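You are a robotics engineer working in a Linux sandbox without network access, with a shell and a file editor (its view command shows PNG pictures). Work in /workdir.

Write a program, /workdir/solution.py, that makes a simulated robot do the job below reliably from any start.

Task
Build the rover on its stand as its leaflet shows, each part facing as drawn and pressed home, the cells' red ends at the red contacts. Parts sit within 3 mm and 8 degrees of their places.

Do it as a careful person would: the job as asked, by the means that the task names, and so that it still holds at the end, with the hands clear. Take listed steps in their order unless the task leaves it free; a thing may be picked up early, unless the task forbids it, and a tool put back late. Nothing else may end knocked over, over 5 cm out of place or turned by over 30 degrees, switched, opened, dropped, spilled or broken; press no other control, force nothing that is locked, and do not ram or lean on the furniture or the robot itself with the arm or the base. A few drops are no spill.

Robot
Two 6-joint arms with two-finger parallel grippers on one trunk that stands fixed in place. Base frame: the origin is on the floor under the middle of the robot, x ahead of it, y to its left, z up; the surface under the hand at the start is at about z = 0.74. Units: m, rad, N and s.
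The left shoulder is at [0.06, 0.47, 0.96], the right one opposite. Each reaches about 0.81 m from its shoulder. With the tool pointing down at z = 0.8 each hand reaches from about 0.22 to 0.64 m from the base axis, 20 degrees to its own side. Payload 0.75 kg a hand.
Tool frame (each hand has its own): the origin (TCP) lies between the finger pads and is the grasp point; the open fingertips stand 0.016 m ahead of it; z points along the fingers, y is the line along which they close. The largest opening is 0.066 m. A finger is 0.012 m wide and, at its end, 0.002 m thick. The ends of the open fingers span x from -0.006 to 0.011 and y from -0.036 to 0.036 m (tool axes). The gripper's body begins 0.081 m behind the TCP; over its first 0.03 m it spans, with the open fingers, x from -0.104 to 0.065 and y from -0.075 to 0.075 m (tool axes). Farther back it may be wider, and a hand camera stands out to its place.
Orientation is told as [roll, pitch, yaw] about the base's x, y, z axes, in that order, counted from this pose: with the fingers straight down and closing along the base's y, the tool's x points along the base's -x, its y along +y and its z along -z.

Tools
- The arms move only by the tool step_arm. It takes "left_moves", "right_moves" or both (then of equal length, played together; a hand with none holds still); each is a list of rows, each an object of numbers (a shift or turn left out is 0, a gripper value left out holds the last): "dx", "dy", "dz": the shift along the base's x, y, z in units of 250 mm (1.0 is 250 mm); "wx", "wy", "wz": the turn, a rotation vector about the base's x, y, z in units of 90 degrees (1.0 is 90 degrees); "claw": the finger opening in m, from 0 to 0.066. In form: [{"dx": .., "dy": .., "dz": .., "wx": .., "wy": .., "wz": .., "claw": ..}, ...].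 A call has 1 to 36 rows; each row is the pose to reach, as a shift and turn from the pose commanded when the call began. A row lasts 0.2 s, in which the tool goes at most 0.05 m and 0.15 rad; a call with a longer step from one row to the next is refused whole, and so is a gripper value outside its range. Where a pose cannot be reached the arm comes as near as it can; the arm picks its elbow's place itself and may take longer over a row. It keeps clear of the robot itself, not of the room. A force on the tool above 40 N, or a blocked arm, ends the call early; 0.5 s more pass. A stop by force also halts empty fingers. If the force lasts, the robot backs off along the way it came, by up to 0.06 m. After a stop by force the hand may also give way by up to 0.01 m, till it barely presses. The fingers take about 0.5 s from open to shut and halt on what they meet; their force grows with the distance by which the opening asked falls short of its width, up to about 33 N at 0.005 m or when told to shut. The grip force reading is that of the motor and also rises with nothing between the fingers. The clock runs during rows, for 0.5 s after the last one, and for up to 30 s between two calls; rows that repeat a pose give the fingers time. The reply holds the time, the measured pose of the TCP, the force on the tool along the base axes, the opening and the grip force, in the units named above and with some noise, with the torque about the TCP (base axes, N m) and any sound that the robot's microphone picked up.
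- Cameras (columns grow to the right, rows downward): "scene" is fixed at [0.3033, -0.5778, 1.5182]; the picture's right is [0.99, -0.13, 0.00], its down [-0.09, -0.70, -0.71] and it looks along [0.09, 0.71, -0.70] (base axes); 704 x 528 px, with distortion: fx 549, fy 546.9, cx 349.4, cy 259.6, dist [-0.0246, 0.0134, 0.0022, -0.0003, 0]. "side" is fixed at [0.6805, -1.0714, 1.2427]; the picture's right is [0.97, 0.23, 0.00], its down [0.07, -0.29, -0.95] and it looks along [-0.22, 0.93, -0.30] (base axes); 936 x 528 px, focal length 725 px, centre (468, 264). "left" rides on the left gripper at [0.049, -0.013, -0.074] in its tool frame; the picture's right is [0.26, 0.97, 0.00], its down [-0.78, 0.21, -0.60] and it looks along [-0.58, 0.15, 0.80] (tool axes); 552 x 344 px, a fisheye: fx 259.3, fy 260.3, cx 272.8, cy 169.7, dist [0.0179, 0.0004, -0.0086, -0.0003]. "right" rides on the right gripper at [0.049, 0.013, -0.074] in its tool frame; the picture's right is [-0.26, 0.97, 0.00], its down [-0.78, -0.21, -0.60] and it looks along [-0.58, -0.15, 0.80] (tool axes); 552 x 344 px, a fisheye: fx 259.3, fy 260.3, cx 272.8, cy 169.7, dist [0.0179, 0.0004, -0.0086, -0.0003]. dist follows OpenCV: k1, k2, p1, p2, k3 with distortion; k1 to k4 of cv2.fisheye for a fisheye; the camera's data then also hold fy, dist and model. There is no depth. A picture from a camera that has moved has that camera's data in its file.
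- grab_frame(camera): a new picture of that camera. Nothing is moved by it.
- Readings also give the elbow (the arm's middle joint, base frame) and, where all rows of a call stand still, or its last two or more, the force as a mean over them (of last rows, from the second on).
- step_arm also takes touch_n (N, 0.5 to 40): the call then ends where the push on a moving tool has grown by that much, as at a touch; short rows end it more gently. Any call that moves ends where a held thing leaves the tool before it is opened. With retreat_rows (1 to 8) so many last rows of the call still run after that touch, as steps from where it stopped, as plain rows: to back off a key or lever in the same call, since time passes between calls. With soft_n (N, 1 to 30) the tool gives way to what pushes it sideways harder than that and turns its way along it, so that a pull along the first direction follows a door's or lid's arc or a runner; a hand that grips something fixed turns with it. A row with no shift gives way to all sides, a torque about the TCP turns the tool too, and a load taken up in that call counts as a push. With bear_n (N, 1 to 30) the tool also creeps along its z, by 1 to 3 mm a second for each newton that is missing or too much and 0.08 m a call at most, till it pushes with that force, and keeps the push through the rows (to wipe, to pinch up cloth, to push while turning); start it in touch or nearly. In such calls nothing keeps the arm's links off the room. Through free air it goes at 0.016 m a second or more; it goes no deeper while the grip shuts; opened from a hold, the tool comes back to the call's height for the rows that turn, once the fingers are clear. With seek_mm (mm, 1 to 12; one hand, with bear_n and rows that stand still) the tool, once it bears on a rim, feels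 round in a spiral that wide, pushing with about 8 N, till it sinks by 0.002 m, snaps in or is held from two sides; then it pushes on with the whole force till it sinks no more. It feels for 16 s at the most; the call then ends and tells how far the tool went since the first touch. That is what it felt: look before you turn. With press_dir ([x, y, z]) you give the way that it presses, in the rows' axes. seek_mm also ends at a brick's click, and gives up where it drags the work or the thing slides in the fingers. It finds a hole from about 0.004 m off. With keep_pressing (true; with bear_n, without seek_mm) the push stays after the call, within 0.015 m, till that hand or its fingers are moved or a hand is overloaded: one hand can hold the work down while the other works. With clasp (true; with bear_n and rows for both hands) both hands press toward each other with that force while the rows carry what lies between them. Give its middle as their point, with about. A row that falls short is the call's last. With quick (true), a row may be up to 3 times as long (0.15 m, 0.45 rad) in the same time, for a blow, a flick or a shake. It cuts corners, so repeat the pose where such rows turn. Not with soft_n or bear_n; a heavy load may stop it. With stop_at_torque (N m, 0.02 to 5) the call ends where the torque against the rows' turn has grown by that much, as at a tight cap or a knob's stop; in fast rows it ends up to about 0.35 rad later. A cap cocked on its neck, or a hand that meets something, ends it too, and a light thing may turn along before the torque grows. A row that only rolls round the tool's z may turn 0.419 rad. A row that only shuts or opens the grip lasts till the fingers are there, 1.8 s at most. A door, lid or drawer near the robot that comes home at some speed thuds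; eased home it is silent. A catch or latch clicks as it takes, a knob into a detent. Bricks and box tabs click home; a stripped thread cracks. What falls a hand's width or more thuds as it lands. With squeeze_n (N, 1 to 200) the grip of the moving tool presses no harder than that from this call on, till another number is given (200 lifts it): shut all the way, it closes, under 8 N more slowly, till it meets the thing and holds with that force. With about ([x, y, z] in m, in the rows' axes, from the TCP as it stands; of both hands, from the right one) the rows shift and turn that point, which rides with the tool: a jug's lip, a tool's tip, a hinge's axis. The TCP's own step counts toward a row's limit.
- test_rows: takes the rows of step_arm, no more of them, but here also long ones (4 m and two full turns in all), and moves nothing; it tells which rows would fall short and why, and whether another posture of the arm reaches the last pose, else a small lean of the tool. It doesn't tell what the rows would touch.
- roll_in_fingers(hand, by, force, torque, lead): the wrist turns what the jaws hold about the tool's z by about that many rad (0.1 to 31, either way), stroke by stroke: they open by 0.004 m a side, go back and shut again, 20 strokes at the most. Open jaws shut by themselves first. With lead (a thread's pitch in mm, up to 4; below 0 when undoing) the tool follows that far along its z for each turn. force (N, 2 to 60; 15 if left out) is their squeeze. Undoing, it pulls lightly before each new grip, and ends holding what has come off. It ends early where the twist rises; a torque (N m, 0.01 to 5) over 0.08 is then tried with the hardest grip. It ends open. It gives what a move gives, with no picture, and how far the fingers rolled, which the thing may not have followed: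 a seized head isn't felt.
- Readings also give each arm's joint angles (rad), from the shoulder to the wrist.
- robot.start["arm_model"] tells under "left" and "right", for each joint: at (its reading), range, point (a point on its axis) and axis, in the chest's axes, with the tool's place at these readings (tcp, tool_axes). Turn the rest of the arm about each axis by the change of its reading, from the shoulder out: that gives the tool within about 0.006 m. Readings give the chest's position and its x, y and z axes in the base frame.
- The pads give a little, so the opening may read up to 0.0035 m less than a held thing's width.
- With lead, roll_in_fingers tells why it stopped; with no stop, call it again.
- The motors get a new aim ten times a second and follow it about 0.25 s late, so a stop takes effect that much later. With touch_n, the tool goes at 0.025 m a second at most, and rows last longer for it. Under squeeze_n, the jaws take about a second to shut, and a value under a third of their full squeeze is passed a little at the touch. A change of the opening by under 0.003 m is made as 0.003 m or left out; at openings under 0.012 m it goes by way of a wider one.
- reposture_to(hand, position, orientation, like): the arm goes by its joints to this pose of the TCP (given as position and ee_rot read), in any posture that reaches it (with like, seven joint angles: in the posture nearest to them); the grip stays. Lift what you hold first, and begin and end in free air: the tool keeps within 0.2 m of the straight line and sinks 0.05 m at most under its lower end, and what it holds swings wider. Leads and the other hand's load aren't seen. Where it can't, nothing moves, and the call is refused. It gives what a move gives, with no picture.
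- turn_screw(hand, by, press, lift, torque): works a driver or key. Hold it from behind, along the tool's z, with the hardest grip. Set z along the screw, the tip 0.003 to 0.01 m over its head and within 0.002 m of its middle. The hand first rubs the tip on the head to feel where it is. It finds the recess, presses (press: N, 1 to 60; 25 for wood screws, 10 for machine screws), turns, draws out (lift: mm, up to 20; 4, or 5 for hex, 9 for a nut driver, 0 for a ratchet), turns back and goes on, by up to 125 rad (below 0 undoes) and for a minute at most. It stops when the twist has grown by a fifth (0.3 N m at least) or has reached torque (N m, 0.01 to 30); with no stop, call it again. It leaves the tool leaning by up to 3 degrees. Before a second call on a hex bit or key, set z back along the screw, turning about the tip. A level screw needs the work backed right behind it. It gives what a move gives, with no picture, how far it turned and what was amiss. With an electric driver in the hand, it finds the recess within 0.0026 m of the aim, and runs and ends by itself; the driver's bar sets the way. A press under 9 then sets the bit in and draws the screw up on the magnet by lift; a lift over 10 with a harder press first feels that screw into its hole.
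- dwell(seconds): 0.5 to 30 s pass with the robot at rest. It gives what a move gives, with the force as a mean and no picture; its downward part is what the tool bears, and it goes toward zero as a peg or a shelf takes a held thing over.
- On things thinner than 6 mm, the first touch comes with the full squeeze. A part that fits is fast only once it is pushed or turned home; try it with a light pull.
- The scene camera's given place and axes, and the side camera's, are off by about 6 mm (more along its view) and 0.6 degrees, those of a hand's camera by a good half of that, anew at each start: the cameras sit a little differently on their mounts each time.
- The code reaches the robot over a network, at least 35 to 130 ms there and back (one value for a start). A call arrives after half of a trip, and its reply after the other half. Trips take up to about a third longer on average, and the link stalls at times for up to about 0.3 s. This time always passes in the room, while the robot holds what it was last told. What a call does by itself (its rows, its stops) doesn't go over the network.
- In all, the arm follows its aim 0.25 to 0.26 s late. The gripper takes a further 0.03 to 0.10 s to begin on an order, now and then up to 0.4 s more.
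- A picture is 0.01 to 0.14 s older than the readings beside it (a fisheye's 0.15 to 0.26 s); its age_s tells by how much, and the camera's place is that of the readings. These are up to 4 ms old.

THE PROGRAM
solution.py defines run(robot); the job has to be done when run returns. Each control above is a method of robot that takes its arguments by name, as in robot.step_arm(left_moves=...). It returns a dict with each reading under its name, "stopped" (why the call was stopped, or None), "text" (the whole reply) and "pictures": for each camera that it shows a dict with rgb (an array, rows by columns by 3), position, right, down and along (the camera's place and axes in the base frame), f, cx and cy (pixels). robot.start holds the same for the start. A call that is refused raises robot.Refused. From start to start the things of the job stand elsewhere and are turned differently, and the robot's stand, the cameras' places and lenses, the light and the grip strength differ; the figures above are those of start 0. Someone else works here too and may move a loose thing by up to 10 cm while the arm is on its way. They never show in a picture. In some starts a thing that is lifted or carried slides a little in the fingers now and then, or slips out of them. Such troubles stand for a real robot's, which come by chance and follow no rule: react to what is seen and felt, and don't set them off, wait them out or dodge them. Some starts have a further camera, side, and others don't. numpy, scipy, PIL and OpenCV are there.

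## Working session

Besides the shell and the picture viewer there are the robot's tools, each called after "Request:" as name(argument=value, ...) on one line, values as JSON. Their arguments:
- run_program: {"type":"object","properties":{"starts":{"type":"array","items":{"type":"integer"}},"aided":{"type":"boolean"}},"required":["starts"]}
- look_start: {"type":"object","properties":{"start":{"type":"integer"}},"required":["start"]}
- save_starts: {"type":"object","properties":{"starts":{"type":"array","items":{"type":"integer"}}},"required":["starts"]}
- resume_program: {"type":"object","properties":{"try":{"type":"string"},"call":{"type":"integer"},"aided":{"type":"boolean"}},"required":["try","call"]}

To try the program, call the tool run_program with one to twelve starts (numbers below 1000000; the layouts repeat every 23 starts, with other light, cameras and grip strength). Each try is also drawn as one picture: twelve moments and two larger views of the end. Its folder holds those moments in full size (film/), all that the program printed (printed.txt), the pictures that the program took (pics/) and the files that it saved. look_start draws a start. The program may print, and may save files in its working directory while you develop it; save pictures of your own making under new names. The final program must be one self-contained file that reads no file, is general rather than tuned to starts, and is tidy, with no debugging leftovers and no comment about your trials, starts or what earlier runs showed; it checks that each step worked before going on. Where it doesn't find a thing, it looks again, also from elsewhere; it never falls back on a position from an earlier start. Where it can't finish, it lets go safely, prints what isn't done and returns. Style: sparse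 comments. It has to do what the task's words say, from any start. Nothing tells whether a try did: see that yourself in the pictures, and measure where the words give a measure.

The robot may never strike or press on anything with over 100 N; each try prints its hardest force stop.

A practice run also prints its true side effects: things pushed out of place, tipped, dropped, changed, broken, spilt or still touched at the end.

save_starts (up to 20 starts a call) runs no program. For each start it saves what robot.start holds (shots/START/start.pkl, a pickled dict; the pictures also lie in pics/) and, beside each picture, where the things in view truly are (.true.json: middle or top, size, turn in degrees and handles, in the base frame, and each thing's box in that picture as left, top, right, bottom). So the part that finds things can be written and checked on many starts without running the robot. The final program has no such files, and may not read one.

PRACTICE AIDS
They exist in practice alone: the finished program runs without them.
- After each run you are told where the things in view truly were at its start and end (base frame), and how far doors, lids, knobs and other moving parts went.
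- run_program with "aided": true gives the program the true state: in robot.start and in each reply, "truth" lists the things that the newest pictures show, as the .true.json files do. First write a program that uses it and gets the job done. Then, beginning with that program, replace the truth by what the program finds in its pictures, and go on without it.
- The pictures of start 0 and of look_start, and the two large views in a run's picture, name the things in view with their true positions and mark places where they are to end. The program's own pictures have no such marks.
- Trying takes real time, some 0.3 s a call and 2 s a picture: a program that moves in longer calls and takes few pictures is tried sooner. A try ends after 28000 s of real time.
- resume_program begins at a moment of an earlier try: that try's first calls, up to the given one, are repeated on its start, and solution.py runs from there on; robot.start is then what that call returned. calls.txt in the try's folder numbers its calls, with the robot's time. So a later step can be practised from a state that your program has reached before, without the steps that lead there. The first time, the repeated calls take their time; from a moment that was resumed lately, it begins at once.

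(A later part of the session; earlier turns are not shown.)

```bash
cd /workdir && cat src/e_arm.py
```

```text
# ---------------------------------------------------------------- arms

# Per joint: rad per N m of weight and of push, and the lag that friction causes without a load.
SAG = np.array([0, 2.6, 2.4, 10, 7, 15]) / 1000
GIVE = np.array([14, 3.4, 2.7, 11, 7, 20]) / 1000
PLAY = np.array([1.2, 3.5, 3, 2.3, 3.3, 2.5]) / 1000
BIG = np.array([False, True, True, False, False, False])
LEAST_BEND = 0.4
PEDESTAL = np.array([170.0, 830.0])


def gravity_torque(chain, q):
    upper, fore, _, R, elbow, wrist = chain.links(q)
    J, tcp, torque = chain.jacobian(q), wrist + R[:, 2] * HAND_LENGTH, np.zeros(6)
    for mass, at, joints in ((0.8, chain.shoulder + upper @ (20, 0, 206), 2), (0.75, elbow + fore[:, 2] * 190, 3),
                             (0.12, wrist + R[:, 2] * 45, 5), (0.6, tcp + R @ (-24, 0, -90), 6)):
        weight = -9.81e-3 * mass * EZ
        torque[:joints] += (np.r_[weight, np.cross(at - tcp, weight)] @ J)[:joints]
    return torque


class Calibration:
    """Where the fingers truly are at given joint readings, learnt from pictures of the chassis."""

    LOCAL = np.array([0.04, 0.06, 0.06, 0.15, 0.15, 0.2]) * DEG
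    SPAN = np.array([0.25, 0.25, 0.3, 0.5, 0.5, 0.7])
    PROBES = RANDOM.uniform((-0.4, 0.6, 0.45, -1.3, 0.5, -3), (1.2, 1.2, 1.3, 1.3, 1.9, 3), (50, 6))

    def __init__(self, chain):
        self.chain, self.offsets, self.drift, self.sightings = chain, np.zeros(6), np.zeros((16, 3)), []

    def features(self, q):
        """The nudges that each source of error, at its usual size, gives the tool."""
        q = q + self.offsets
        upper, fore, _, R, _, wrist = self.chain.links(q)
        J, torque, nothing = self.chain.jacobian(q), gravity_torque(self.chain, q), np.zeros((3, 2))
        reach = wrist + R[:, 2] * HAND_LENGTH - self.chain.shoulder
        return np.hstack([
            J * np.array([1, 1.5, 2, 3, 3, 3]) * DEG,
            np.r_[np.diag([12.0, 12, 3]), np.zeros((3, 3))],
            np.array([np.r_[np.cross(e, reach), e] for e in (EX, EY)]).T * 0.3 * DEG,
            np.r_[np.c_[upper[:, 2], fore[:, 2]], nothing] * 2,
            np.r_[R, np.zeros((3, 3))] * 2,
            np.r_[nothing, R[:, :2]] * 0.5 * DEG,
            (J * torque)[:, 1:] * np.array([0.2, 0.5, 2, 2, 5]) * DEG,
            (J * np.tanh(torque / (1, 1, 1, 0.05, 0.05, 0.01)))[:, 3:] * 0.5 * DEG]), J * self.LOCAL

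    def kinship(self, a, b):
        return np.exp(-0.5 * (((a[:, None] - b) / self.SPAN) ** 2).sum(2)).repeat(6, 0).repeat(6, 1)

    def add(self, q, T, info):
        self.sightings = self.sightings[:12] + self.sightings[12:][-70:] + [(q, T, info)]
        self.qs = np.array([q for q, _, _ in self.sightings])
        for again in (True, False):
            F, local = (np.vstack(x) for x in zip(*map(self.features, self.qs)))
            covariance = F @ F.T + local @ local.T * self.kinship(self.qs, self.qs)
            errors = []
            for k, (q, T, info) in enumerate(self.sightings):
                rows = slice(6 * k, 6 * k + 6)
                covariance[rows, rows] += (np.linalg.inv(info + belief(50, 20)) + np.linalg.inv(belief(0.2, 0.08))
                                           + 0.3 * local[rows] @ local[rows].T)
                errors.append(between(self.chain.forward(q + self.offsets), T) + self.chain.jacobian(q + self.offsets) @ self.offsets)
            self.F, self.local, self.inverse = F, local, np.linalg.inv(covariance)
            self.weights = self.inverse @ np.concatenate(errors)
            if again:
                self.offsets = (F.T @ self.weights)[:6] * np.array([1, 1.5, 2, 3, 3, 3]) * DEG
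        Ts = np.array([self.predict(q)[0] for q in self.PROBES])
        wrists = (self.chain.forward(self.PROBES + self.offsets) - Ts)[:, :3] @ (0, 0, -HAND_LENGTH, 1)
        self.drift = np.linalg.lstsq(Ts.reshape(-1, 16), wrists, rcond=None)[0]

    def rough(self, Ts):
        """The chain's joint angles for many tool poses, and the distance from shoulder to wrist."""
        return self.chain.solve(poses(Ts[..., :3, 3] + Ts.reshape(*Ts.shape[:-2], 16) @ self.drift, Ts[..., :3, :3]))

    def predict(self, q):
        """The tool's pose and its covariance."""
        T, (F, local) = self.chain.forward(q + self.offsets), self.features(q)
        covariance = F @ F.T + 1.3 * local @ local.T
        if not self.sightings:
            return T, covariance
        shared = F @ self.F.T + local @ self.local.T * self.kinship(q[None], self.qs)
        step = shared @ self.weights - self.chain.jacobian(q + self.offsets) @ self.offsets
        return nudged(T, step), covariance - shared @ self.inverse @ shared.T


class Trouble(Exception):
    """A step didn't work."""


class Link:
    """The robot, its latest readings and how many parts were heard to snap home and not to pop off."""

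    def __init__(self, robot):
        self.robot, self.reply, self.snaps = robot, robot.start, 0

    def listen(self, reply):
        sounds = "".join(line for line in reply.get("text", "").splitlines() if line.startswith("heard"))
        self.snaps += ("snap" in sounds) - ("pop" in sounds)
        return reply

    def step(self, **arguments):
        self.reply = self.listen(self.robot.step_arm(**arguments))
        return self.reply

    def picture(self, camera):
        return Picture(self.listen(self.robot.grab_frame(camera=camera))["pictures"][camera])


class Arm:
    """q is the joint readings, aim the joint angles last commanded, tool the fingers' true pose."""

    def __init__(self, link, name):
        self.link, self.name, self.side = link, name, -1 if name == "left" else 1
        start = link.reply
        shoulder = np.array(start["chest position"]) + np.array(start["arm_model"][name]["point"][1]) @ np.array(start["chest axes"])
        self.motors = Chain(self.side, shoulder * 1000)
        self.mount = nominal_mount(self.side)
        self.aim, self.idle, self.drag = self.q - self.sag(self.q), self.force, self.torques
        self.grey, self.load, self.shunned = None, None, []
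        self.home = self.motors.solve(pose((300, -480 * self.side, 1010), TOOL_DOWN))[0]
        self.set_origin(pose())

    def set_origin(self, T):
        self.chain = Chain(self.side, apply(inv(T), self.motors.shoulder), -rotvec(T)[2])
        self.calibration = Calibration(self.chain)

    def reading(self, name):
        return np.array(self.link.reply[f"{self.name}_{name}"])

    @property
    def q(self):
        R = Rotation.from_euler("xyz", self.reading("ee_rot")).as_matrix() @ TOOL_DOWN
        return self.motors.solve(pose(self.reading("position") * 1000, R))[0]

    @property
    def gap(self):
        return float(self.reading("finger_gap")) * 1000

    @property
    def force(self):
        return self.reading("ft_force")

    @property
    def torques(self):
        """What the motors give beyond the arm's weight."""
        J = self.motors.jacobian(self.q)
        return -(self.force @ J[:3] / 1000 + self.reading("torque") @ J[3:])

    @property
    def tool(self):
        return self.calibration.predict(self.q)[0]

    @property
    def lag(self):
        return self.aim + self.sag(self.q) - self.q

    def sag(self, q):
        return SAG * gravity_torque(self.motors, q)

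    def play(self, q):
        return PLAY + 0.58 * BIG * np.abs(self.sag(q))

    def tare(self):
        """Takes the present readings for friction alone."""
        self.idle, self.drag = self.force, self.torques

    def push(self, way):
        return (self.idle - self.force) @ way

    def jacobian(self, q, point):
        q = q + self.calibration.offsets
        return lever(self.chain.forward(q)[:3, :3] @ point) @ self.chain.jacobian(q)

    def turns(self, q, step, point, free=PLAY > 0):
        """Changes of the free joints that come nearest to nudging a point of the tool, with the elbow kept bent."""
        weights, change = np.array([1, 1, 1, 30, 30, 30.0]), np.zeros(6)
        J = weights[:, None] * self.jacobian(q, point)
        change[free] = np.linalg.lstsq(J[:, free], weights * step, rcond=None)[0]
        if change[2] < min(LEAST_BEND - q[2], 0):
            change, free = np.eye(6)[2] * min(LEAST_BEND - q[2], 0), free & (np.arange(6) != 2)
            change[free] = np.linalg.lstsq(J[:, free], weights * step - J @ change, rcond=None)[0]
        return change

    def joints(self, T):
        """Joint readings for a tool pose; at the end of its reach the tool leans instead."""
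        q = self.calibration.rough(T)[0] - self.calibration.offsets
        q += max(LEAST_BEND - q[2], 0) * np.array([0, -0.5, 1, 0, 0, 0])
        for _ in range(4):
            change = self.turns(q, between(self.calibration.predict(q)[0] @ pose(PAD), T @ pose(PAD)), PAD)
            q += change * min(1, 0.1 / (np.abs(change).max() + 1e-9))
        return q

    def reaches(self, T):
        q = self.joints(T)
        return apart(self.calibration.predict(q)[0], T)[1] < 2 * DEG and within_range(q)

    def pedestal_room(self, q):
        """Room between the hand and the robot's own stand, as the robot reckons it."""
        Ts, (centres, radii, _) = self.motors.forward(q), hand_spheres(self.side)
        outside = centres[radii > 20] @ np.swapaxes(Ts[..., :3:2, :3], -1, -2) + Ts[..., None, :3:2, 3] - PEDESTAL
        return (length(outside.clip(0)) - radii[radii > 20]).min(-1)

    def strain(self, Ts):
        """Rough joint readings for many tool poses, and how awkward each is; inf where out of reach."""
        true, reach = self.calibration.rough(Ts)
        q = true - self.calibration.offsets
        room = np.minimum(q - JOINT_RANGE[:, 0], JOINT_RANGE[:, 1] - q)
        room[..., 2] = np.minimum(room[..., 2], np.minimum(q[..., 2], true[..., 2]) - 0.46)
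        room[..., 3] -= 0.5
        room[..., 4] = np.minimum(room[..., 4], q[..., 4] - 0.2)
        cost = (np.maximum(1 - room / (0.2, 0.1, 0.4, 0.6, 0.3, 0.3), 0) ** 2).sum(-1)
        ok = (room.min(-1) > 0.04) & (reach > 280)
        ok[ok] = self.pedestal_room(q[ok]) > 18
        return q, np.where(ok, cost, np.inf)

    def limb(self, q):
        """Spheres along the forearm."""
        *_, elbow, wrist = self.chain.links(q + self.calibration.offsets)
        return elbow[..., None, :] + (wrist - elbow)[..., None, :] * np.linspace(0, 0.8, 5)[:, None], np.full(5, 50.0)

    # ------------------------------------------------------------ free moves

    def send(self, aims, claw=None, **options):
        """Commands joint angles row by row; False if that was cut short."""
        fine = []
        for a, b in zip([self.aim, *aims], aims):
            pieces = int(max(np.array(apart(*self.motors.forward([a, b]))) / (47, 0.143))) + 1
            fine += list(np.linspace(a, b, pieces + 1)[1:])
        while fine:
            count = 20 if len(fine) > 22 else len(fine)
            start, rows = self.motors.forward(self.aim), []
            for aim in self.motors.forward(fine[:count]):
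                step = between(start, aim) / (250, 250, 250, np.pi / 2, np.pi / 2, np.pi / 2)
                rows.append(dict(zip(("dx", "dy", "dz", "wx", "wy", "wz"), step.tolist())))
                if claw is not None:
                    rows[-1]["claw"] = float(np.clip(claw, 0, 66)) / 1000
            reply = self.link.step(**{f"{self.name}_moves": rows}, **options)
            if reply["stopped"] or "out of reach" in reply["text"]:
                self.aim = self.q
                return False
            self.aim, fine = fine[count - 1], fine[count:]
        return True

    def grip(self, claw, squeeze=200):
        self.send([self.aim] * 3, claw, squeeze_n=squeeze)

    def spaced(self, path, pace):
        """Joint angles for the rows along a path, eased at both ends."""
        fine = np.vstack([np.linspace(a, b, int(np.abs(b - a).max() / 0.02) + 2) for a, b in zip(path, path[1:])])
        Ts = self.motors.forward(fine)
        turn = np.linalg.norm(np.diff(Ts[:, :3, :3], axis=0), axis=(1, 2)) / np.sqrt(2)
        shift = np.linalg.norm(np.diff(Ts[:, :3, 3], axis=0), axis=1)
        way = np.r_[0, np.cumsum(np.max([shift / 45, turn / 0.14, np.abs(np.diff(fine, axis=0)).max(1) / 0.2], 0) / pace + 1e-9)]
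        n = int(np.ceil(way[-1] + (1 if way[-1] > 1 else 0)))
        strides = np.r_[0.5, np.ones(n - 2), 0.5] if n > 1 else np.ones(1)
        marks = np.cumsum(strides) / strides.sum() * way[-1]
        return np.stack([np.interp(marks, way, column) for column in fine.T], 1)

    def follow(self, path, pace=1.0, claw=None):
        """Runs through joint waypoints, allowing for sag and friction; False if that was cut short."""
        begin = anchor = self.q
        aims, sense = [], np.clip(self.lag / self.play(begin), -1, 1)
        for q in self.spaced([begin, *path], pace):
            moved = np.abs(q - anchor) > 0.001
            sense, anchor = np.where(moved, np.sign(q - anchor), sense), np.where(moved, q, anchor)
            aims.append(q - self.sag(q) + sense * self.play(q))
        if not self.send(aims + aims[-1:], claw):
            return False
        # A lag that friction can't explain means that the command isn't where it was thought to be.
        play, lag = self.play(self.q), self.lag
        likely = lag - 0.3 * (lag - sense * play) * (sense * (self.q - begin) > 0.05)
        self.aim = self.aim + np.clip(likely, -play - 0.006, play + 0.006) - lag
        self.tare()
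        return True

    def glide(self, T, pace=0.5, claw=None):
        """Goes to a tool pose in a straight line."""
        now = self.tool
        step = between(now, T)
        count = int(np.linalg.norm(step[:3]) / 20) + 1
        return self.follow([self.joints(nudged(now, step * k / count)) for k in range(1, count + 1)], pace, claw)

    # ------------------------------------------------------------ fine moves

    def shift(self, step, point):
        """Nudges a point of the tool; the big joints stick when they turn back, so they are spared small turns."""
        q, lag = self.q, self.lag
        change = self.turns(q, step, point)
        change = self.turns(q, step, point, ~(BIG & (change * lag < 0) & (np.abs(change) < 0.004)))
        change *= min(1, 0.03 / (np.abs(change).max() + 1e-9))
        sense = np.sign(change) * (np.abs(change) > 0.001)
        return self.inch(change + sense * np.maximum(0.7 * self.play(q) - sense * lag, 0))

    def inch(self, *changes):
        """Changes the aim; False after a stop, unless that was only for the lag which a firm push brings."""
        if self.send([self.aim + change for change in changes + changes[-1:]]):
            return True
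        reason = self.link.reply["stopped"] or ""
        self.send([self.q - self.sag(self.q)] * 2)
        return "blocked" in reason

    def creep(self, T, point, way, short=0.0):
        """Steers a point of the tool along a way to its place at pose T, or to a touch; gives the distance left.

        Where it would get within the distance short of that place while off its line, it first corrects that."""
        before, stride, waited = np.inf, 0, 0
        for _ in range(40):
            error = between(self.tool @ pose(point), T @ pose(point))
            left = error[:3] @ way
            aside = error[:3] - left * way
            stalled = before - left < 0.35 * stride and stride > 1
            if 1.2 < before - left < np.inf and left > short + 1:
                self.tare()
            dbg_step(self, left, aside, error[3:], way)
            if left < 0.5 or self.push(way) > (3.5 if stalled else 10) or length(self.force - self.idle) > 22:
                break
            stride = min(left, np.clip(left - short - 1, 2, 4))
            if left - stride < short < left - 0.3 and length(aside) > 0.7 and waited < 4:
                stride, waited = 0.3, waited + 1
            before = left
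            if not self.shift(np.r_[(0.8 if left > short - 1.5 else 0.3) * aside + stride * way, 0.6 * error[3:]], point):
                break
        return left

    def bear(self, force, point, way, rub=0.0, aside=0.0):
        """Sets the motors to push along a way, and a little aside; a force of the size rub circles round that push."""
        J, across = self.jacobian(self.q, point)[:3] / 1000, swing(EZ, way)[:, :2].T
        change = GIVE * ((force * way + aside) @ J + (force > 0) * BIG * self.drag - self.torques)
        angles = np.arange(12 if rub else 0) * 40 * DEG + RANDOM.uniform(0, 7)
        return self.inch(0.65 * change, change, *change + GIVE * (rub * np.c_[np.cos(angles), np.sin(angles)] @ across @ J), change)

    def ease(self, point, way):
        for _ in range(3):
            if self.push(way) < 2.5:
                break
            self.bear(0, point, way)
```

```bash
cd /workdir && cat src/f_bench.py
```

```text
# ---------------------------------------------------------------- the bench

CHASSIS, FIXTURES, BENCH = Shape(chassis()), Shape(fixtures(), 2), Shape(bench(), 20)
LEAFLET, LEAFLET_FOOT, LEAFLET_LEAN = Shape(leaflet(), 5), Shape(leaflet_foot(), 10), pose(R=rot(30.5 * DEG * EY))
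NEXT_STATION, PALM = Shape(next_station(), 100), Shape(palm(), 100)
STATION = [(CHASSIS, pose()), (FIXTURES, pose()), (BENCH, pose())]
looks_of = functools.cache(Looks)


@functools.cache
def finger_shape(gap, colour="blind"):
    return Shape(fingers(gap, colour), 1 if colour == "black" else 10)


def supporter(shape, clues, edge_share=1.0):
    """A function that scores poses of a shape by the mean support of several pictures."""
    def score(Ts, spread):
        total = 0
        for clue in clues:
            faces, edges = clue.scores(looks_of(shape), Ts, spread)
            total = total + faces + edge_share * edges
        return total / len(clues)
    return score


def find_station(picture):
    """How well the chassis shows, the station's pose in the base frame, and the picture posed in the station's."""
    picture = picture.posed(shifted(picture.T, (-450, 0, -740)), [(BENCH, pose())])
    score = supporter(CHASSIS, [Clues(picture, np.zeros(3), 600)])
    Ts = np.array([pose((x, y, 0), rot(EZ * yaw * DEG)) for x in range(-120, 121, 15)
                   for y in range(-300, 301, 15) for yaw in (-15, 0, 15)])
    Ts = Ts[np.argsort(-score(Ts, 16))[:6]]
    Ts, scores = anneal(score, Ts, CHASSIS.middle, np.outer([12, 8, 5, 3, 2], (1, 1, 0.3)), np.outer([6, 4, 2, 1, 1], EZ))
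    T = fit_edges(CHASSIS, Ts[0], [(picture, [])], belief(10, (0.6, 0.6, 3)), (4, 3, 2), gap=2)[0]
    eye, seen = picture.T[:3, 3], apply(T, 57 * EZ)
    seen = eye + (seen - eye) * (eye[2] - 57) / (eye[2] - seen[2])
    return scores[0], pose(seen + (450, 0, 683), rot(EZ * rotvec(T)[2])), picture.posed(inv(T) @ picture.T, STATION)


class Bench:
    """The two arms and what is known of the things around them."""

    def __init__(self, robot, parts):
        self.link = Link(robot)
        self.arms = [Arm(self.link, name) for name in ("left", "right")]
        self.parts, self.scene_camera, self.margin, self.leeway = parts, None, 45, 0.0
        self.easel = [(LEAFLET, pose((170, y, 0)) @ LEAFLET_LEAN) for y in (-200, 200)]
        self.rover, self.jolted, self.walls = pose(), False, [(NEXT_STATION, pose())]

    def other(self, arm):
        return self.arms[1 - self.arms.index(arm)]

    def remoteness(self, spots):
        return np.min([length((spots - arm.chain.shoulder)[..., :2]) for arm in self.arms], 0)

    def bodies(self, *but):
        return [(CHASSIS, self.rover)] + STATION[1:] + self.easel + [
            (part.shape, part.T) for part in self.parts if part.T is not None and not part.holder and part not in but]

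    def obstacles(self, *but):
        return self.bodies(*but) + self.walls

    def hands(self, *but):
        """The hands and what they hold, as bodies."""
        found = []
        for arm in self.arms:
            tool = arm.tool
            if arm not in but:
                found += [(finger_shape(round(arm.gap) or -2), tool), (PALM, tool)]
            if arm.load and arm.load not in but:
                found.append((arm.load.shape, tool @ arm.load.grip))
        return found

    # ------------------------------------------------------------ moving

    def bulk(self, arm, q, gap=None):
        """Spheres that fill an arm's hand, forearm and load at many joint readings."""
        Ts = arm.chain.forward(q + arm.calibration.offsets)
        error = between(arm.chain.forward(q[0] + arm.calibration.offsets), arm.calibration.predict(q[0])[0])
        Ts[:, :3, 3] += error[:3]
        groups = [hand_at(Ts, arm.gap if gap is None else gap, arm.side), arm.limb(q)]
        if arm.load:
            points = apply(arm.load.grip, arm.load.skin)
            groups.append((points @ Ts[:, :3, :3].transpose(0, 2, 1) + Ts[:, None, :3, 3], np.ones(len(points))))
        return np.concatenate([c for c, _ in groups], 1), np.concatenate([r for _, r in groups])

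    def room(self, arm, q, gap=None):
        """Clearance from the bench, the things on it and the other arm."""
        centres, radii = self.bulk(arm, q, gap)
        other = self.other(arm)
        theirs, sizes = self.bulk(other, other.q[None])
        return np.min([clearance(self.obstacles(), centres, radii, self.margin + 5), arm.pedestal_room(q) - 8,
                       sphere_gap(centres, radii, theirs[0], sizes)], 0)

    def route(self, arm, goal, gap=None):
        """Joint waypoints that keep clear of everything, or None."""
        begin = arm.q
        ends = [self.room(arm, q[None], gap)[0] for q in (begin, goal)]
        lifts = [np.array([0, -a, b, 0, 0, 0]) for a, b in ((0, 0), (0.12, 0.04), (0.25, 0.15), (0.45, 0.4))]
        routes = [[begin, begin + a, goal + b, goal] for a in lifts for b in lifts]
        routes.sort(key=lambda r: np.abs(np.diff(r, axis=0)).sum())
        for _ in range(120):
            a, b = (lifts[RANDOM.integers(4)] + RANDOM.normal(size=6) * (0.1, 0.05, 0.15, 0.1, 0.15, 0) for _ in "ab")
            middle = (begin + goal) / 2
            middle[:3] += RANDOM.random() * (arm.home[:3] - middle[:3]) + lifts[RANDOM.integers(4)][:3]
            routes.append([begin, begin + a * RANDOM.random(), middle, goal + b * RANDOM.random(), goal])
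        best, fallback = -self.margin, None
        for route in routes:
            q = np.vstack([np.linspace(a, b, int((np.abs(b - a) * (40, 40, 30, 15, 15, 8)).max()) + 2) for a, b in zip(route, route[1:])])
            inner = np.array(route[1:-1])
            if (inner[:, 4] < min(0.2, begin[4])).any() or (inner[:, 2] < min(0.5, begin[2], goal[2])).any() or not within_range(inner):
                continue
            tips = arm.chain.forward(q + arm.calibration.offsets)[:, :3, 3]
            way = np.r_[0, np.cumsum(length(np.diff(tips, axis=0)))]
            room = self.room(arm, q, gap)
            short = (room - np.minimum(self.margin, np.minimum(ends[0] + 0.2 * way, ends[1] + 0.2 * (way[-1] - way)) - 2)).min()
            if arm.load:
                overhang = np.maximum(-175 - tips[:, 0], tips[:, 1] - 390)
                short = min(short, -0.03 * (overhang.max() - max(overhang[0], overhang[-1], 0) - 5))
            if short >= 0:
                return route[1:]
            if short > best and room.min() >= min(6, min(ends) - 1):
                best, fallback = short, route[1:]
        return fallback

    def travel(self, arm, goal, claw=None, pace=1.0):
        route = self.route(arm, goal, claw)
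        if route is None:
            raise Trouble("no free way for the arm")
        if not arm.follow(route, pace, claw):
            raise Trouble("the arm was stopped on its way")

    @staticmethod
    def parked(arm):
        return np.abs(arm.q - arm.home)[:3].max() < 0.15

    def park(self, arm):
        if not self.parked(arm):
            self.travel(arm, np.r_[arm.home[:3], 0, arm.home[4], np.clip(arm.q[5], -1.5, 1.5)])

    # ------------------------------------------------------------ seeing

    def viewpoints(self, arm, marks, distance, elevation=60, unlike=(), but=(), avoid=None):
        """Joint readings from which the hand's camera has some spots in view, with their costs, best first."""
        marks, directions = np.atleast_2d(marks).astype(float), sphere_points(260)
        target, directions = marks.mean(0), directions[directions[:, 2] > 0.25]
        bodies = self.bodies(*but) + self.hands(arm, *but)
        hidden = np.mean([cast(bodies, mark, directions)[0] < distance for mark in marks], 0)
        cost = 2 * np.abs(np.arcsin(directions[:, 2]) - elevation * DEG) + 6 * hidden
        for eye in unlike:
            cost += 4 * (directions @ unit(eye - target)) ** 6
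        sight = swing((-0.36, -0.1 * arm.side, 1), EZ)
        R = np.array([swing(EZ, -d) for d in directions])[:, None] @ about(2, np.arange(16) * np.pi / 8) @ sight
        found = []
        for stretch in (1, 1.25, 1.6):
            Ts = poses((target + directions * distance * stretch)[:, None] - R @ arm.mount[:3, 3], R)
            q, strain = arm.strain(Ts)
            total = cost[:, None] + strain + 5 * (stretch - 1) + 0.5 * np.abs(q - arm.q).max(-1)
            found.append(np.c_[total.ravel(), q.reshape(-1, 6)])
        found = np.vstack(found)
        found = found[np.argsort(found[:, 0])[:np.isfinite(found[:, 0]).sum()]]
        for k in range(0, len(found), 200):
            some = found[k:k + 200]
            if avoid:
                some = some[sphere_gap(*self.bulk(arm, some[:, 1:], 66), *avoid) > 45]
            if len(some) > 3:
                some = some[self.room(arm, some[:, 1:], None if arm.load else 66) > 0.7 * self.margin]
            if len(some) > 3:
                return some[:, 1:], some[:, 0]
        return [], [np.inf]

    def go_to_view(self, arm, marks, distance, **wishes):
        for q in self.viewpoints(arm, marks, distance, **wishes)[0][:12:3]:
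            route = self.route(arm, q, None if arm.load else 66)
            if route and arm.follow(route, claw=None if arm.load else 66):
                return
        raise Trouble("no place to look from")

    def posed(self, arm, picture, q, *but):
        if arm.grey is not None:
            picture.grey = arm.grey
        tool = arm.calibration.predict(q)[0]
        picture.hands = self.hands(arm, *but) + [(finger_shape(round(arm.gap) or -2), tool)]
        picture = picture.posed(tool @ arm.mount, self.bodies(*but) + picture.hands)
        arm.grey = picture.grey
        return picture

    def look(self, arm, *but):
        """A picture from a hand; where it shows the chassis, it also teaches the arm where it is."""
        picture, q = self.link.picture(arm.name), arm.q
        picture.sighted = self.sight_chassis(arm, self.posed(arm, picture, q), q)
        return self.posed(arm, picture, q, *but)

    def sight_chassis(self, arm, picture, q):
        tool, covariance = arm.calibration.predict(q)
        if np.linalg.norm(picture.T[:3, 3] - CHASSIS.middle) > 450:
            return False
        M = lever(self.rover[:3, 3] - tool[:3, 3])
        covariance = M @ covariance @ M.T
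        doubt, T = np.sqrt(np.trace(covariance[:3, :3])), self.rover
        others = [body for body in picture.bodies if body[0] is not CHASSIS]
        slide = np.diag([25.0 * self.jolted, 0, 0, 0, 0, 0])
        if doubt > 6 or self.jolted:
            score = supporter(CHASSIS, [Clues(picture.posed(picture.T, [(BENCH, pose())] + picture.hands), CHASSIS.middle, 200)])
        if doubt > 6:
            Ts = np.array([nudged(T, step) for step in RANDOM.multivariate_normal(np.zeros(6), 1.5 * covariance, 600)])
            Ts = Ts[np.argsort(-score(Ts, 16))[:6]]
            T = anneal(score, Ts, CHASSIS.middle, (10, 8, 6, 4, 3, 2, 2, 1), (4, 3, 3, 2, 2, 1.5, 1, 1), 40)[0][0]
        starts = [T]
        if self.jolted:
            Ts = np.array([shifted(T, x * EX) for x in range(-24, 25, 2)])
            starts.append(Ts[score(Ts, 3).argmax()])
        widths = (8, 5, 3, 2) if doubt > 2.5 or self.jolted else (4, 2)
        fits = [fit_edges(CHASSIS, T, [(picture, others)], np.linalg.inv(2 * covariance + 4 * slide), widths, self.rover, 4) for T in starts]
        T, info, (outline,) = max(fits, key=lambda fit: fit[2][0].weights.sum())
        dbg_sight(arm, self, T, outline, doubt)
        if outline.weights.sum() < 60 or outline.weights.mean() < 0.25:
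            return False
        if self.jolted:
            noise = np.linalg.inv(info / 4 + belief(50, 20))
            self.slid(slide[0] @ np.linalg.solve(covariance + noise + slide, between(self.rover, T)))
        arm.calibration.add(q, self.rover @ inv(T) @ tool, M.T @ (info / 4) @ M)
        return True

    def slid(self, distance):
        """Notes that the chassis has slid along its stand."""
        dbg("slid %.1f" % distance)
        self.jolted = False
        if abs(distance) > 0.6:
            self.rover = shifted(self.rover, distance * EX)
            for part in self.parts:
                if part.seat:
                    part.T = shifted(part.T, distance * EX)

    def overview(self):
        picture = self.link.picture("scene")
        picture.hands = self.hands()
        return picture.posed(self.scene_camera, self.bodies() + picture.hands)

    # ------------------------------------------------------------ getting ready

    def set_up(self):
        """Finds the station and the easel and calibrates both arms; gives the pictures taken."""
        found = []
        for turn in (0, 0.6, -0.6):
            for arm in self.arms:
                arm.follow([arm.home + (turn, 0, 0, 0, 0, 0)], claw=66)
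            found.append(find_station(self.link.picture("scene")))
            dbg("station", turn, found[-1][0], found[-1][1][:3, 3])
            if found[-1][0] > 0.45:
                break
        score, origin, scene = max(found, key=lambda station: station[0])
        if score < 0.1:
            raise Trouble("the chassis isn't in sight")
        self.scene_camera = scene.T
        self.walls.append((Shape([box("blind", (PEDESTAL[0] - 300, 0), (300, 620), (600, PEDESTAL[1]))], 100), inv(origin)))
        for arm in self.arms:
            arm.set_origin(origin)
        pictures = [scene]
        for arm in self.arms:
            pictures += self.calibrate(arm)
            self.park(arm)
        self.find_easel(pictures)
        self.margin = 20
        return pictures

    def calibrate(self, arm):
        shots = []
        for x, distance, elevation in ((0, 250, 60), (-40, 220, 45), (30, 220, 60), (-30, 210, 75)):
            self.go_to_view(arm, (x, 0, 95), distance - 35, elevation=elevation, unlike=[p.T[:3, 3] for p, _ in shots])
            shots.append((self.posed(arm, self.link.picture(arm.name), arm.q), arm.q))
        self.fit_mount(arm, [picture for picture, _ in shots])
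        waiting = shots
        for _ in range(2):
            waiting = [(picture, q) for picture, q in waiting if not self.sight_chassis(arm, self.posed(arm, picture, q), q)]
        if len(waiting) > 2:
            raise Trouble(f"the {arm.name} hand can't make out the chassis")
        return [self.posed(arm, picture, q) for picture, q in shots]

    @staticmethod
    def fit_mount(arm, pictures):
        """Finds how the camera sits on the hand from the outline of the fingers."""
        views = [(picture.posed(arm.mount, []), []) for picture in pictures]
        T = fit_edges(finger_shape(66, "black"), pose(), views, belief(3, 0.3), (30, 16, 8, 4, 2), gap=4, rim=True)[0]
        arm.mount = inv(T) @ arm.mount

    def find_easel(self, pictures):
        known = STATION + [(Shape(back_wall(), 500), pose())]
        score = supporter(LEAFLET, [Clues(picture.posed(picture.T, known), np.array([300.0, 0, 130]), 700) for picture in pictures], 2.0)
        Ts = np.array([[pose((x, y, 0), rot(EZ * yaw * DEG)) @ LEAFLET_LEAN for x in range(150, 351, 20) for yaw in range(-18, 19, 6)]
                       for y in range(-250, 251, 25)])
        Ts = np.array([row[score(row, 30).argmax()] for row in Ts])
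        for sizes, count in (((20, 14, 10), 10), ((8, 6, 5, 4, 3), 3)):
            Ts = Ts[np.argsort(-score(Ts, sizes[0]))[:count]]
            Ts = anneal(score, Ts, np.zeros(3), np.outer(sizes, (1, 1, 0)), np.outer(sizes, EZ) / 4)[0]
        self.easel = [(LEAFLET, Ts[0]), (LEAFLET_FOOT, Ts[0] @ inv(LEAFLET_LEAN))]
```

```bash
cd /workdir && cat src/h_search.py; cat t_dev.py; cat tmp/cl.py; cat tmp/s.sh
```

```text
# ---------------------------------------------------------------- finding parts

LOOKOUTS = [(-90, 110), (-90, 300), (150, 320), (170, 120), (-90, -130), (-70, -340), (190, -340), (190, -130)]
MAT, TABLE = np.array([(-216, -452), (312, 433)]), np.array([(-216, -560), (400, 433)])
FAINTEST = 0.25


class Missing(Trouble):
    """A part isn't where it was thought to be."""

    def __init__(self, part, why):
        super().__init__(f"the {part.name} {why}")
        self.part = part


def visibility(picture, points):
    pixels = picture.project(points)
    return np.mean(picture.inside(pixels) & (sample(picture.backdrop[0], pixels) > np.linalg.norm(points - picture.T[:3, 3], axis=1) - 12))


class Chart:
    """Gathers the hints of several pictures on a grid between two corners of the bench."""

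    def __init__(self, pictures, easel, corners):
        z, x, y = np.meshgrid((5, 15, 30, 66, 92), *(np.arange(low, high, 4.0) for low, high in zip(*corners)), indexing="ij")
        self.pictures, self.points, self.size, self.rays = pictures, np.c_[x.ravel(), y.ravel(), z.ravel()], z.shape, []
        index = np.flatnonzero((np.abs(self.points[:, :2]) < (125, 60)).all(1) | (self.points[:, 2] < 50))
        index = index[clearance(easel, self.points[index, None] * (1, 1, 0), np.zeros(1), 5) > 4]
        self.weight = np.full(len(self.points), 0.4)
        for picture in pictures:
            pixels, reach = picture.project(self.points[index]), np.linalg.norm(self.points[index] - picture.T[:3, 3], axis=1)
            shown = picture.inside(pixels) & (sample(picture.backdrop[0], pixels) > reach - 15) & (picture.focal[0] / reach > 0.45)
            self.rays.append((index[shown], pixels[shown], np.minimum(picture.focal[0] / reach[shown], 1)))
            self.weight[index[shown]] += self.rays[-1][2]

    def spots(self, kind, taken, count):
        """Places where the pictures agree on a kind's colours, or on unexplained edges; best first."""
        value, points = np.zeros(len(self.points)), self.points
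        for picture, (index, pixels, weight) in zip(self.pictures, self.rays):
            hint = picture.hint(kind.keys)
            for shape, T in taken:
                corners = picture.project(apply(T, shape.vertices))
                if picture.inside(corners).any() and np.ptp(corners, axis=0).max() < 400:
                    outline = cv2.convexHull(corners.round().astype(np.int32))
                    cv2.polylines(cv2.fillConvexPoly(hint, outline, 0), [outline], True, 0, 7)
            value[index] += weight * np.sqrt(sample(hint, pixels))
        value = (value / self.weight) ** 2 * (1 - points[:, 2] / 400)
        value = np.ravel([cv2.GaussianBlur(layer, (0, 0), kind.shape.radius / 16 + 0.3) for layer in value.reshape(self.size)])
        found, top = [], value.max()
        while len(found) < count and value.max() > max(0.15 * top, 0.003):
            found.append(points[value.argmax()])
            value[np.linalg.norm(points[:, :2] - found[-1][:2], axis=1) < kind.shape.radius + 8] = 0
        return found


class Finder(Bench):
    """Finds the parts and keeps track of them."""

    def refreshed(self, picture, *but):
        return picture.posed(picture.T, self.bodies(*but) + picture.hands)

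    def witnesses(self, pictures, spot, part):
        """The pictures that show a spot best, with all else that is known drawn in."""
        points = spot + sphere_points(30) * (1, 1, 0.2) * part.shape.radius
        worth = [visibility(p, points) ** 2 * p.focal[0] / np.linalg.norm(spot - p.T[:3, 3]) for p in pictures]
        return [self.refreshed(pictures[k], part) for k in np.argsort(worth)[:-5:-1] if worth[k] > 0.25 * max(worth)]

    def identify(self, part, chart):
        """Searches a chart's pictures for a part; gives the support for the place found."""
        kind, pictures, best = part.kind, chart.pictures, 0.12
        taken = [(other.shape, other.T) for other in self.parts if other.T is not None and not other.holder] + part.dismissed
        for T in RACKED.get(part.name, ()):
            spot = apply(T, part.shape.middle)
            views = self.witnesses(pictures, spot, part)
            if views and all(apart(T, other)[0] > 15 for _, other in taken) and kind.scorer(views, spot, 10)(T[None], 3)[0] > FAINTEST:
                part.T = T
                return 1.0
        for spot in chart.spots(kind, taken, 6):
            views = self.witnesses(pictures, spot, part)
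            if views:
                Ts, scores = kind.guesses(kind.scorer(views, spot, 35), spot, 4 + part.shape.radius / 4)
                scores *= 1 if len(views) > 1 else 0.8
                if scores[0] > best:
                    part.T, best = Ts[0], scores[0]
                dbg("identify", part.name, spot, scores[:2], len(views))
            if best > 0.8:
                break
        return best

    def confirm(self, part, chart, support):
        """Takes a close look where a part was seen only faintly, and at the next likeliest places if it isn't there."""
        for _ in range(3):
            if part.T is None or support > 0.55:
                return
            try:
                return self.examine(part)
            except Missing:
                part.T = None
                support = self.identify(part, chart)
        part.T = part.T if support > 0.55 else None

    def lost(self):
        return sorted((part for part in self.parts if part.T is None and not part.holder), key=lambda part: list(KINDS).index(part.name))

    def observer(self, spot, distance, **wishes):
        """Brings the hand that has the better view of a spot there."""
        costs = [self.viewpoints(arm, spot, distance, **wishes)[1][0] + 1.5 * self.parked(arm) + 100 * bool(arm.load) for arm in self.arms]
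        arm = self.arms[np.argmin(costs)]
        self.park(self.other(arm))
        self.go_to_view(arm, spot, distance, **wishes)
        return arm

    def survey(self, near=None, pictures=()):
        """Looks for the parts whose place isn't known: round a spot first, then all over the bench."""
        rounds = [(LOOKOUTS, 75, MAT), (np.array(LOOKOUTS[::-1]) * 1.1 + (15, 0), 55, TABLE)]
        if near is not None:
            near = np.clip(near[:2], *MAT)
            rounds.insert(0, (near + np.outer((-1, 1), (0, 40)), 65, np.clip(near + np.outer((-1, 1), (180, 180)), *TABLE)))
        margin, self.margin = self.margin, 45
        for spots, elevation, corners in rounds:
            pictures = list(pictures)
            for spot in spots:
                try:
                    arm = self.observer(np.r_[spot, 10], 290, elevation=elevation, unlike=[p.T[:3, 3] for p in pictures[-1:]])
                    pictures.append(self.look(arm))
                except Trouble:
                    continue
            for arm in self.arms:
                self.park(arm)
            chart = Chart(pictures + [self.overview()], self.easel, corners)
            for part, support in [(part, self.identify(part, chart)) for part in self.lost()]:
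                self.confirm(part, chart, support)
            if not self.lost():
                break
        self.margin = margin

    def search(self, parts):
        """Looks everywhere for one of these parts, also where they were ruled out."""
        for part in parts:
            part.dismissed = []
        self.survey()
        if all(part.T is None for part in parts):
            raise Trouble(f"no {parts[0].name} is in sight")

    def examine(self, part):
        """Looks at a loose part from close by and fixes its pose."""
        spot, views, scores = part.middle, [], [0]
        for elevation in (70, 45, 50):
            try:
                arm = self.observer(spot, 120 + part.shape.radius, elevation=elevation, unlike=[p.T[:3, 3] for p in views], but=[part])
            except Trouble:
                continue
            views.append(self.look(arm, part))
            if elevation < 70:
                Ts, scores = part.kind.guesses(part.kind.scorer(views, spot, 20), spot, 6, [part.T])
                rival = [s for T, s in zip(Ts, scores) if part.kind.gap(Ts[0], T)[1] > 25 * DEG]
                dbg("examine", part.name, scores[:3], rival[:1], part.kind.gap(part.T, Ts[0]))
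                if scores[0] > 0.5 and max(rival, default=0) < 0.9 * scores[0]:
                    break
        if scores[0] < (0.4 if part.kind.keys else 0.28):
            part.dismissed = part.dismissed[-2:] + [(part.shape, part.T)]
            raise Missing(part, "isn't where it was seen")
        part.T = fit_edges(part.shape, Ts[0], [(p, p.bodies) for p in views], belief(4, 6), (6, 4, 2), gap=2, slack=0.8)[0]
        self.walls[0] = NEXT_STATION, pose(min(part.middle[1] + 450, 0) * EY)

    def sunk(self, part):
        """How far a part seems to lie below or above what it stands on, where that is an error of sight."""
        feet = apply(part.T, part.kind.corners)
        feet = feet[feet[:, 2] < feet[:, 2].min() + 1]
        gaps = np.array([cast(self.bodies(part), foot + 4.5 * EZ, -EZ[None])[0][0] - 4.5 for foot in feet])
        gaps = gaps[gaps < 2.5]
        return np.median(gaps) if len(gaps) else min(feet[0, 2], 0)

    @staticmethod
    def match(part, T, pictures, shift, turn, R=np.eye(3)):
        """A part's pose in some pictures, near T by these errors along the axes R, and the support for it."""
        shape, middle = part.shape, apply(T, part.shape.middle)
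        prior, M = belief(shift, turn, R), lever(middle - T[:3, 3])
        clues = [Clues(picture, middle, shape.radius + 3 * np.max(shift)) for picture in pictures]
        support = supporter(shape, clues, 1.0 if part.kind.keys else 2.0)

        def score(Ts, spread):
            steps = np.c_[Ts[:, :3, :3] @ shape.middle + Ts[:, :3, 3] - middle, Rotation.from_matrix(Ts[:, :3, :3] @ T[:3, :3].T).as_rotvec()]
            return support(Ts, spread) - 0.01 * ((steps @ prior) * steps).sum(1)

        scale = np.array([1, 0.7, 0.5, 0.3, 0.2])
        Ts, scores = anneal(score, np.array([T] * 3), shape.middle, scale * np.max(shift), scale * np.max(turn), 50)
        found, _, outlines = fit_edges(shape, Ts[0], [(p, p.bodies) for p in pictures], M.T @ prior @ M, (5, 3, 2), T, 2, 0.3)
        dbg_match(part, T, found, pictures, outlines, scores[0])
        return found, scores[0]
import pickle, time, re, traceback, os, resource
np.set_printoptions(precision=1, suppress=True, linewidth=250)
DEV = dict(b=None, lines=[], pics=[], matches=[], calls=[], shots=[], truth={}, failed=[])
def ang(step): return np.array(step) * [1, 1, 1, 57.3, 57.3, 57.3]
def extra(r):
    return " | ".join(l for l in r["text"].split("\n") if not re.match(r"(t|left_[a-z_ ]+|right_[a-z_ ]+|chest [a-z]+|.* joints allow a turn.*|stops so far):", l))[:300]
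def dbg(*a):
    b = DEV["b"]
    if a[0] == "after": a += ("rss", resource.getrusage(0).ru_maxrss // 1000)
    line = "%4.0f c%d p%d " % (b.link.reply["t"], len(DEV["calls"]), len(DEV["pics"]) - 1) + " ".join(str(x) for x in a)
    open("dbg.txt", "a").write(line + "\n")
def dbg_match(part, T, found, pictures, outlines, score):
    ims = []
    for picture, outline in zip(pictures, outlines):
        X = apply(found, part.shape.middle); c = picture.project(X)[0]; r = 1.25 * part.shape.radius * picture.focal[0] / length(X - picture.T[:3, 3]) + 12; k = 260 / (2 * r)
        M = np.array([[k, 0, 130 - k * c[0]], [0, k, 130 - k * c[1]]]); im = cv2.warpAffine((255 * (picture.rgb / 255.) ** .65).astype(np.uint8), M, (260, 260), flags=cv2.INTER_CUBIC)
        for uv, a in list(zip(outline.pixels @ M[:, :2].T + M[:, 2], outline.weights)): cv2.circle(im, tuple((uv * 16).astype(int)), 10, (0, 255, 0) if a > .4 else (255, 0, 255), -1, cv2.LINE_AA, 4)
        text = "p%d %s %.2f w%.2f" % (len(DEV["pics"]) - 1, part.name, score, outline.weights.mean() if len(outline.weights) else 0)
        cv2.putText(im, text, (3, 14), 0, .42, (0, 0, 0), 3); cv2.putText(im, text, (3, 14), 0, .42, (255, 255, 0), 1); ims.append(im)
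    os.makedirs("m", exist_ok=True); cv2.imwrite("m/%03d_%03d.jpg" % (len(DEV["pics"]) - 1, len(DEV["matches"])), np.hstack(ims)[..., ::-1])
    DEV["matches"].append(dict(pic=len(DEV["pics"]) - 1, name=part.name, prior=T, found=found, score=score, cam=[p.T for p in pictures], grey=[p.grey for p in pictures], w=[o.weights.mean() if len(o.weights) else 0 for o in outlines]))
def dbg_after(b, arm, part, seat, like):
    pictures = [p for p in (b.look(hand, part) for hand in b.arms) if p.sighted]
    if pictures:
        seen, score = b.match(part, part.T, pictures, 2, 3); goal = b.place(seat, pose())
        dbg("after", part.name, bool(part.seat), len(pictures), "%.2f" % score, apply(seen, part.kind.tip) - apply(goal, part.kind.tip), "%.1f" % (part.kind.gap(seen, goal)[1] / DEG), "w", np.array(DEV["matches"][-1]["w"]) * 10)
class TimeUp(Exception): pass
_fill = Builder.fill
def _go_on(self, seat):
    try: _fill(self, seat)
    except Trouble as trouble:
        dbg("GAVE UP", seat.name, trouble); DEV["failed"].append(seat.name); self.finish()
        spare = [p for p in self.parts if p.name == seat.name and not p.seat]
        part = min(spare, key=lambda p: -1 if p.holder else np.inf if p.T is None else length(p.middle - seat.T[:3, 3])); part.seat = "abandoned"
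        if part.holder: part.holder.grip(66); part.holder.load = part.holder = None; part.T = None
        if part.T is None: part.T = pose((0, 0, -500))
        if seat.name == "computer": raise
Builder.fill = _go_on
def dbg_step(arm, left, aside, turn, way):
    b = DEV["b"]
    open("steps.txt", "a").write("%4.0f c%d %s left %.1f aside %s turn %s push %.1f F %s lag %s\n" % (b.link.reply["t"], len(DEV["calls"]), arm.name, left, aside, turn * 57.3, arm.push(way), arm.force, arm.lag * 1e3))
def dbg_sight(arm, b, T, outline, doubt):
    open("sight.txt", "a").write("%4.0f p%d %s doubt %.1f jolted %d step %s n %.0f w %.2f\n" % (b.link.reply["t"], len(DEV["pics"]) - 1, arm.name, doubt, b.jolted, ang(between(b.rover, T)), outline.weights.sum(), outline.weights.mean() if len(outline.weights) else 0))
class Spy:
    def __init__(s, robot): s.r, s.start, s.Refused = robot, robot.start, robot.Refused
    def step_arm(s, **k):
        r = s.r.step_arm(**k); DEV["calls"].append((k, {a: v for a, v in r.items() if a not in ("pictures", "truth")})); DEV["shots"].append([a.aim for a in DEV["b"].arms])
        if r["t"] > 2700: raise TimeUp()
        if r["stopped"] or re.search("heard|reach|crack|clear|short", extra(r)): dbg("  ~", r["stopped"], extra(r))
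        return r
    def grab_frame(s, camera):
        r = s.r.grab_frame(camera=camera); b = DEV["b"]; DEV["calls"].append((camera, None)); d = r["pictures"][camera]
        DEV["pics"].append(dict(cam=camera, data={k: v for k, v in d.items() if k != "rgb"}, jpg=cv2.imencode(".png", d["rgb"])[1], truth=r.get("truth"), q=[a.q for a in b.arms], gap=[a.gap for a in b.arms], tool=[a.tool for a in b.arms],
                                mount=[a.mount for a in b.arms], scene=b.scene_camera, rover=b.rover, easel=[T for _, T in b.easel], parts=[(p.name, p.T, p.holder and p.holder.name, p.grip, bool(p.seat)) for p in b.parts]))
        return r
_run, _init = run, Bench.__init__
def _spy_init(self, robot, parts):
    DEV["b"] = self; _init(self, robot, parts)
Bench.__init__ = _spy_init
def run(robot):
    t0 = time.process_time()
    try: _run(Spy(robot))
    except Exception: print(traceback.format_exc()[-900:])
    b = DEV["b"]
    print("t %.0f cpu %.0f pics %d calls %d seated %d" % (b.link.reply["t"], time.process_time() - t0, len(DEV["pics"]), len(DEV["calls"]), sum(isinstance(p.seat, Seat) for p in b.parts)), DEV["failed"], "rss", resource.getrusage(0).ru_maxrss // 1000)
    pickle.dump(dict(aims=DEV["shots"], pics=DEV["pics"], matches=DEV["matches"], calls=DEV["calls"], arms=[dict(mount=a.mount, shoulder=a.chain.shoulder, heading=a.chain.heading, sightings=a.calibration.sightings) for a in b.arms]), open("log.pkl", "wb"))
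# cl.py RUN first last : tool tip track per call (through the final calibration)
import sys; sys.path.insert(0,'/workdir')
from V import *
np.set_printoptions(precision=1)
run,a,z=sys.argv[1],int(sys.argv[2]),int(sys.argv[3]); L=Log(run)
n=sum(1 for k,r in L.calls[:a] if r is None); _,b=bench_from(run,min(n,len(L.pics)-1))
for i in range(a-1,z):
    k,r=L.calls[i]
    if r is None: print('c%d'%(i+1),'pic',k,n); n+=1; continue
    b.link.reply=r
    for arm in b.arms:
        if arm.name+'_moves' in k:
            T=arm.tool; print('c%d %.0f'%(i+1,r['t']),arm.name[0],len(k[arm.name+'_moves']),'tip',apply(T,(1.8,0,16)),'z',T[:3,2]*10,'F',arm.force,'tq',arm.reading('torque')*10,'gap %.1f'%arm.gap,(r['stopped'] or '')[:50],*re.findall('heard: .*',r['text']))
#!/bin/bash
# condensed log: s.sh RUN [regex]
sed -E 's/np\.float64\(([0-9.]{1,4})[0-9e-]*\)/\1/g; s/ +/ /g' runs/$1/dbg.txt | grep -E "${2:-pick|!!|peck|unsnap|after|GAVE|~|pressed home|unheard|no hold|next .*(hand_over|set_down)}" | cut -c1-${3:-120}
```

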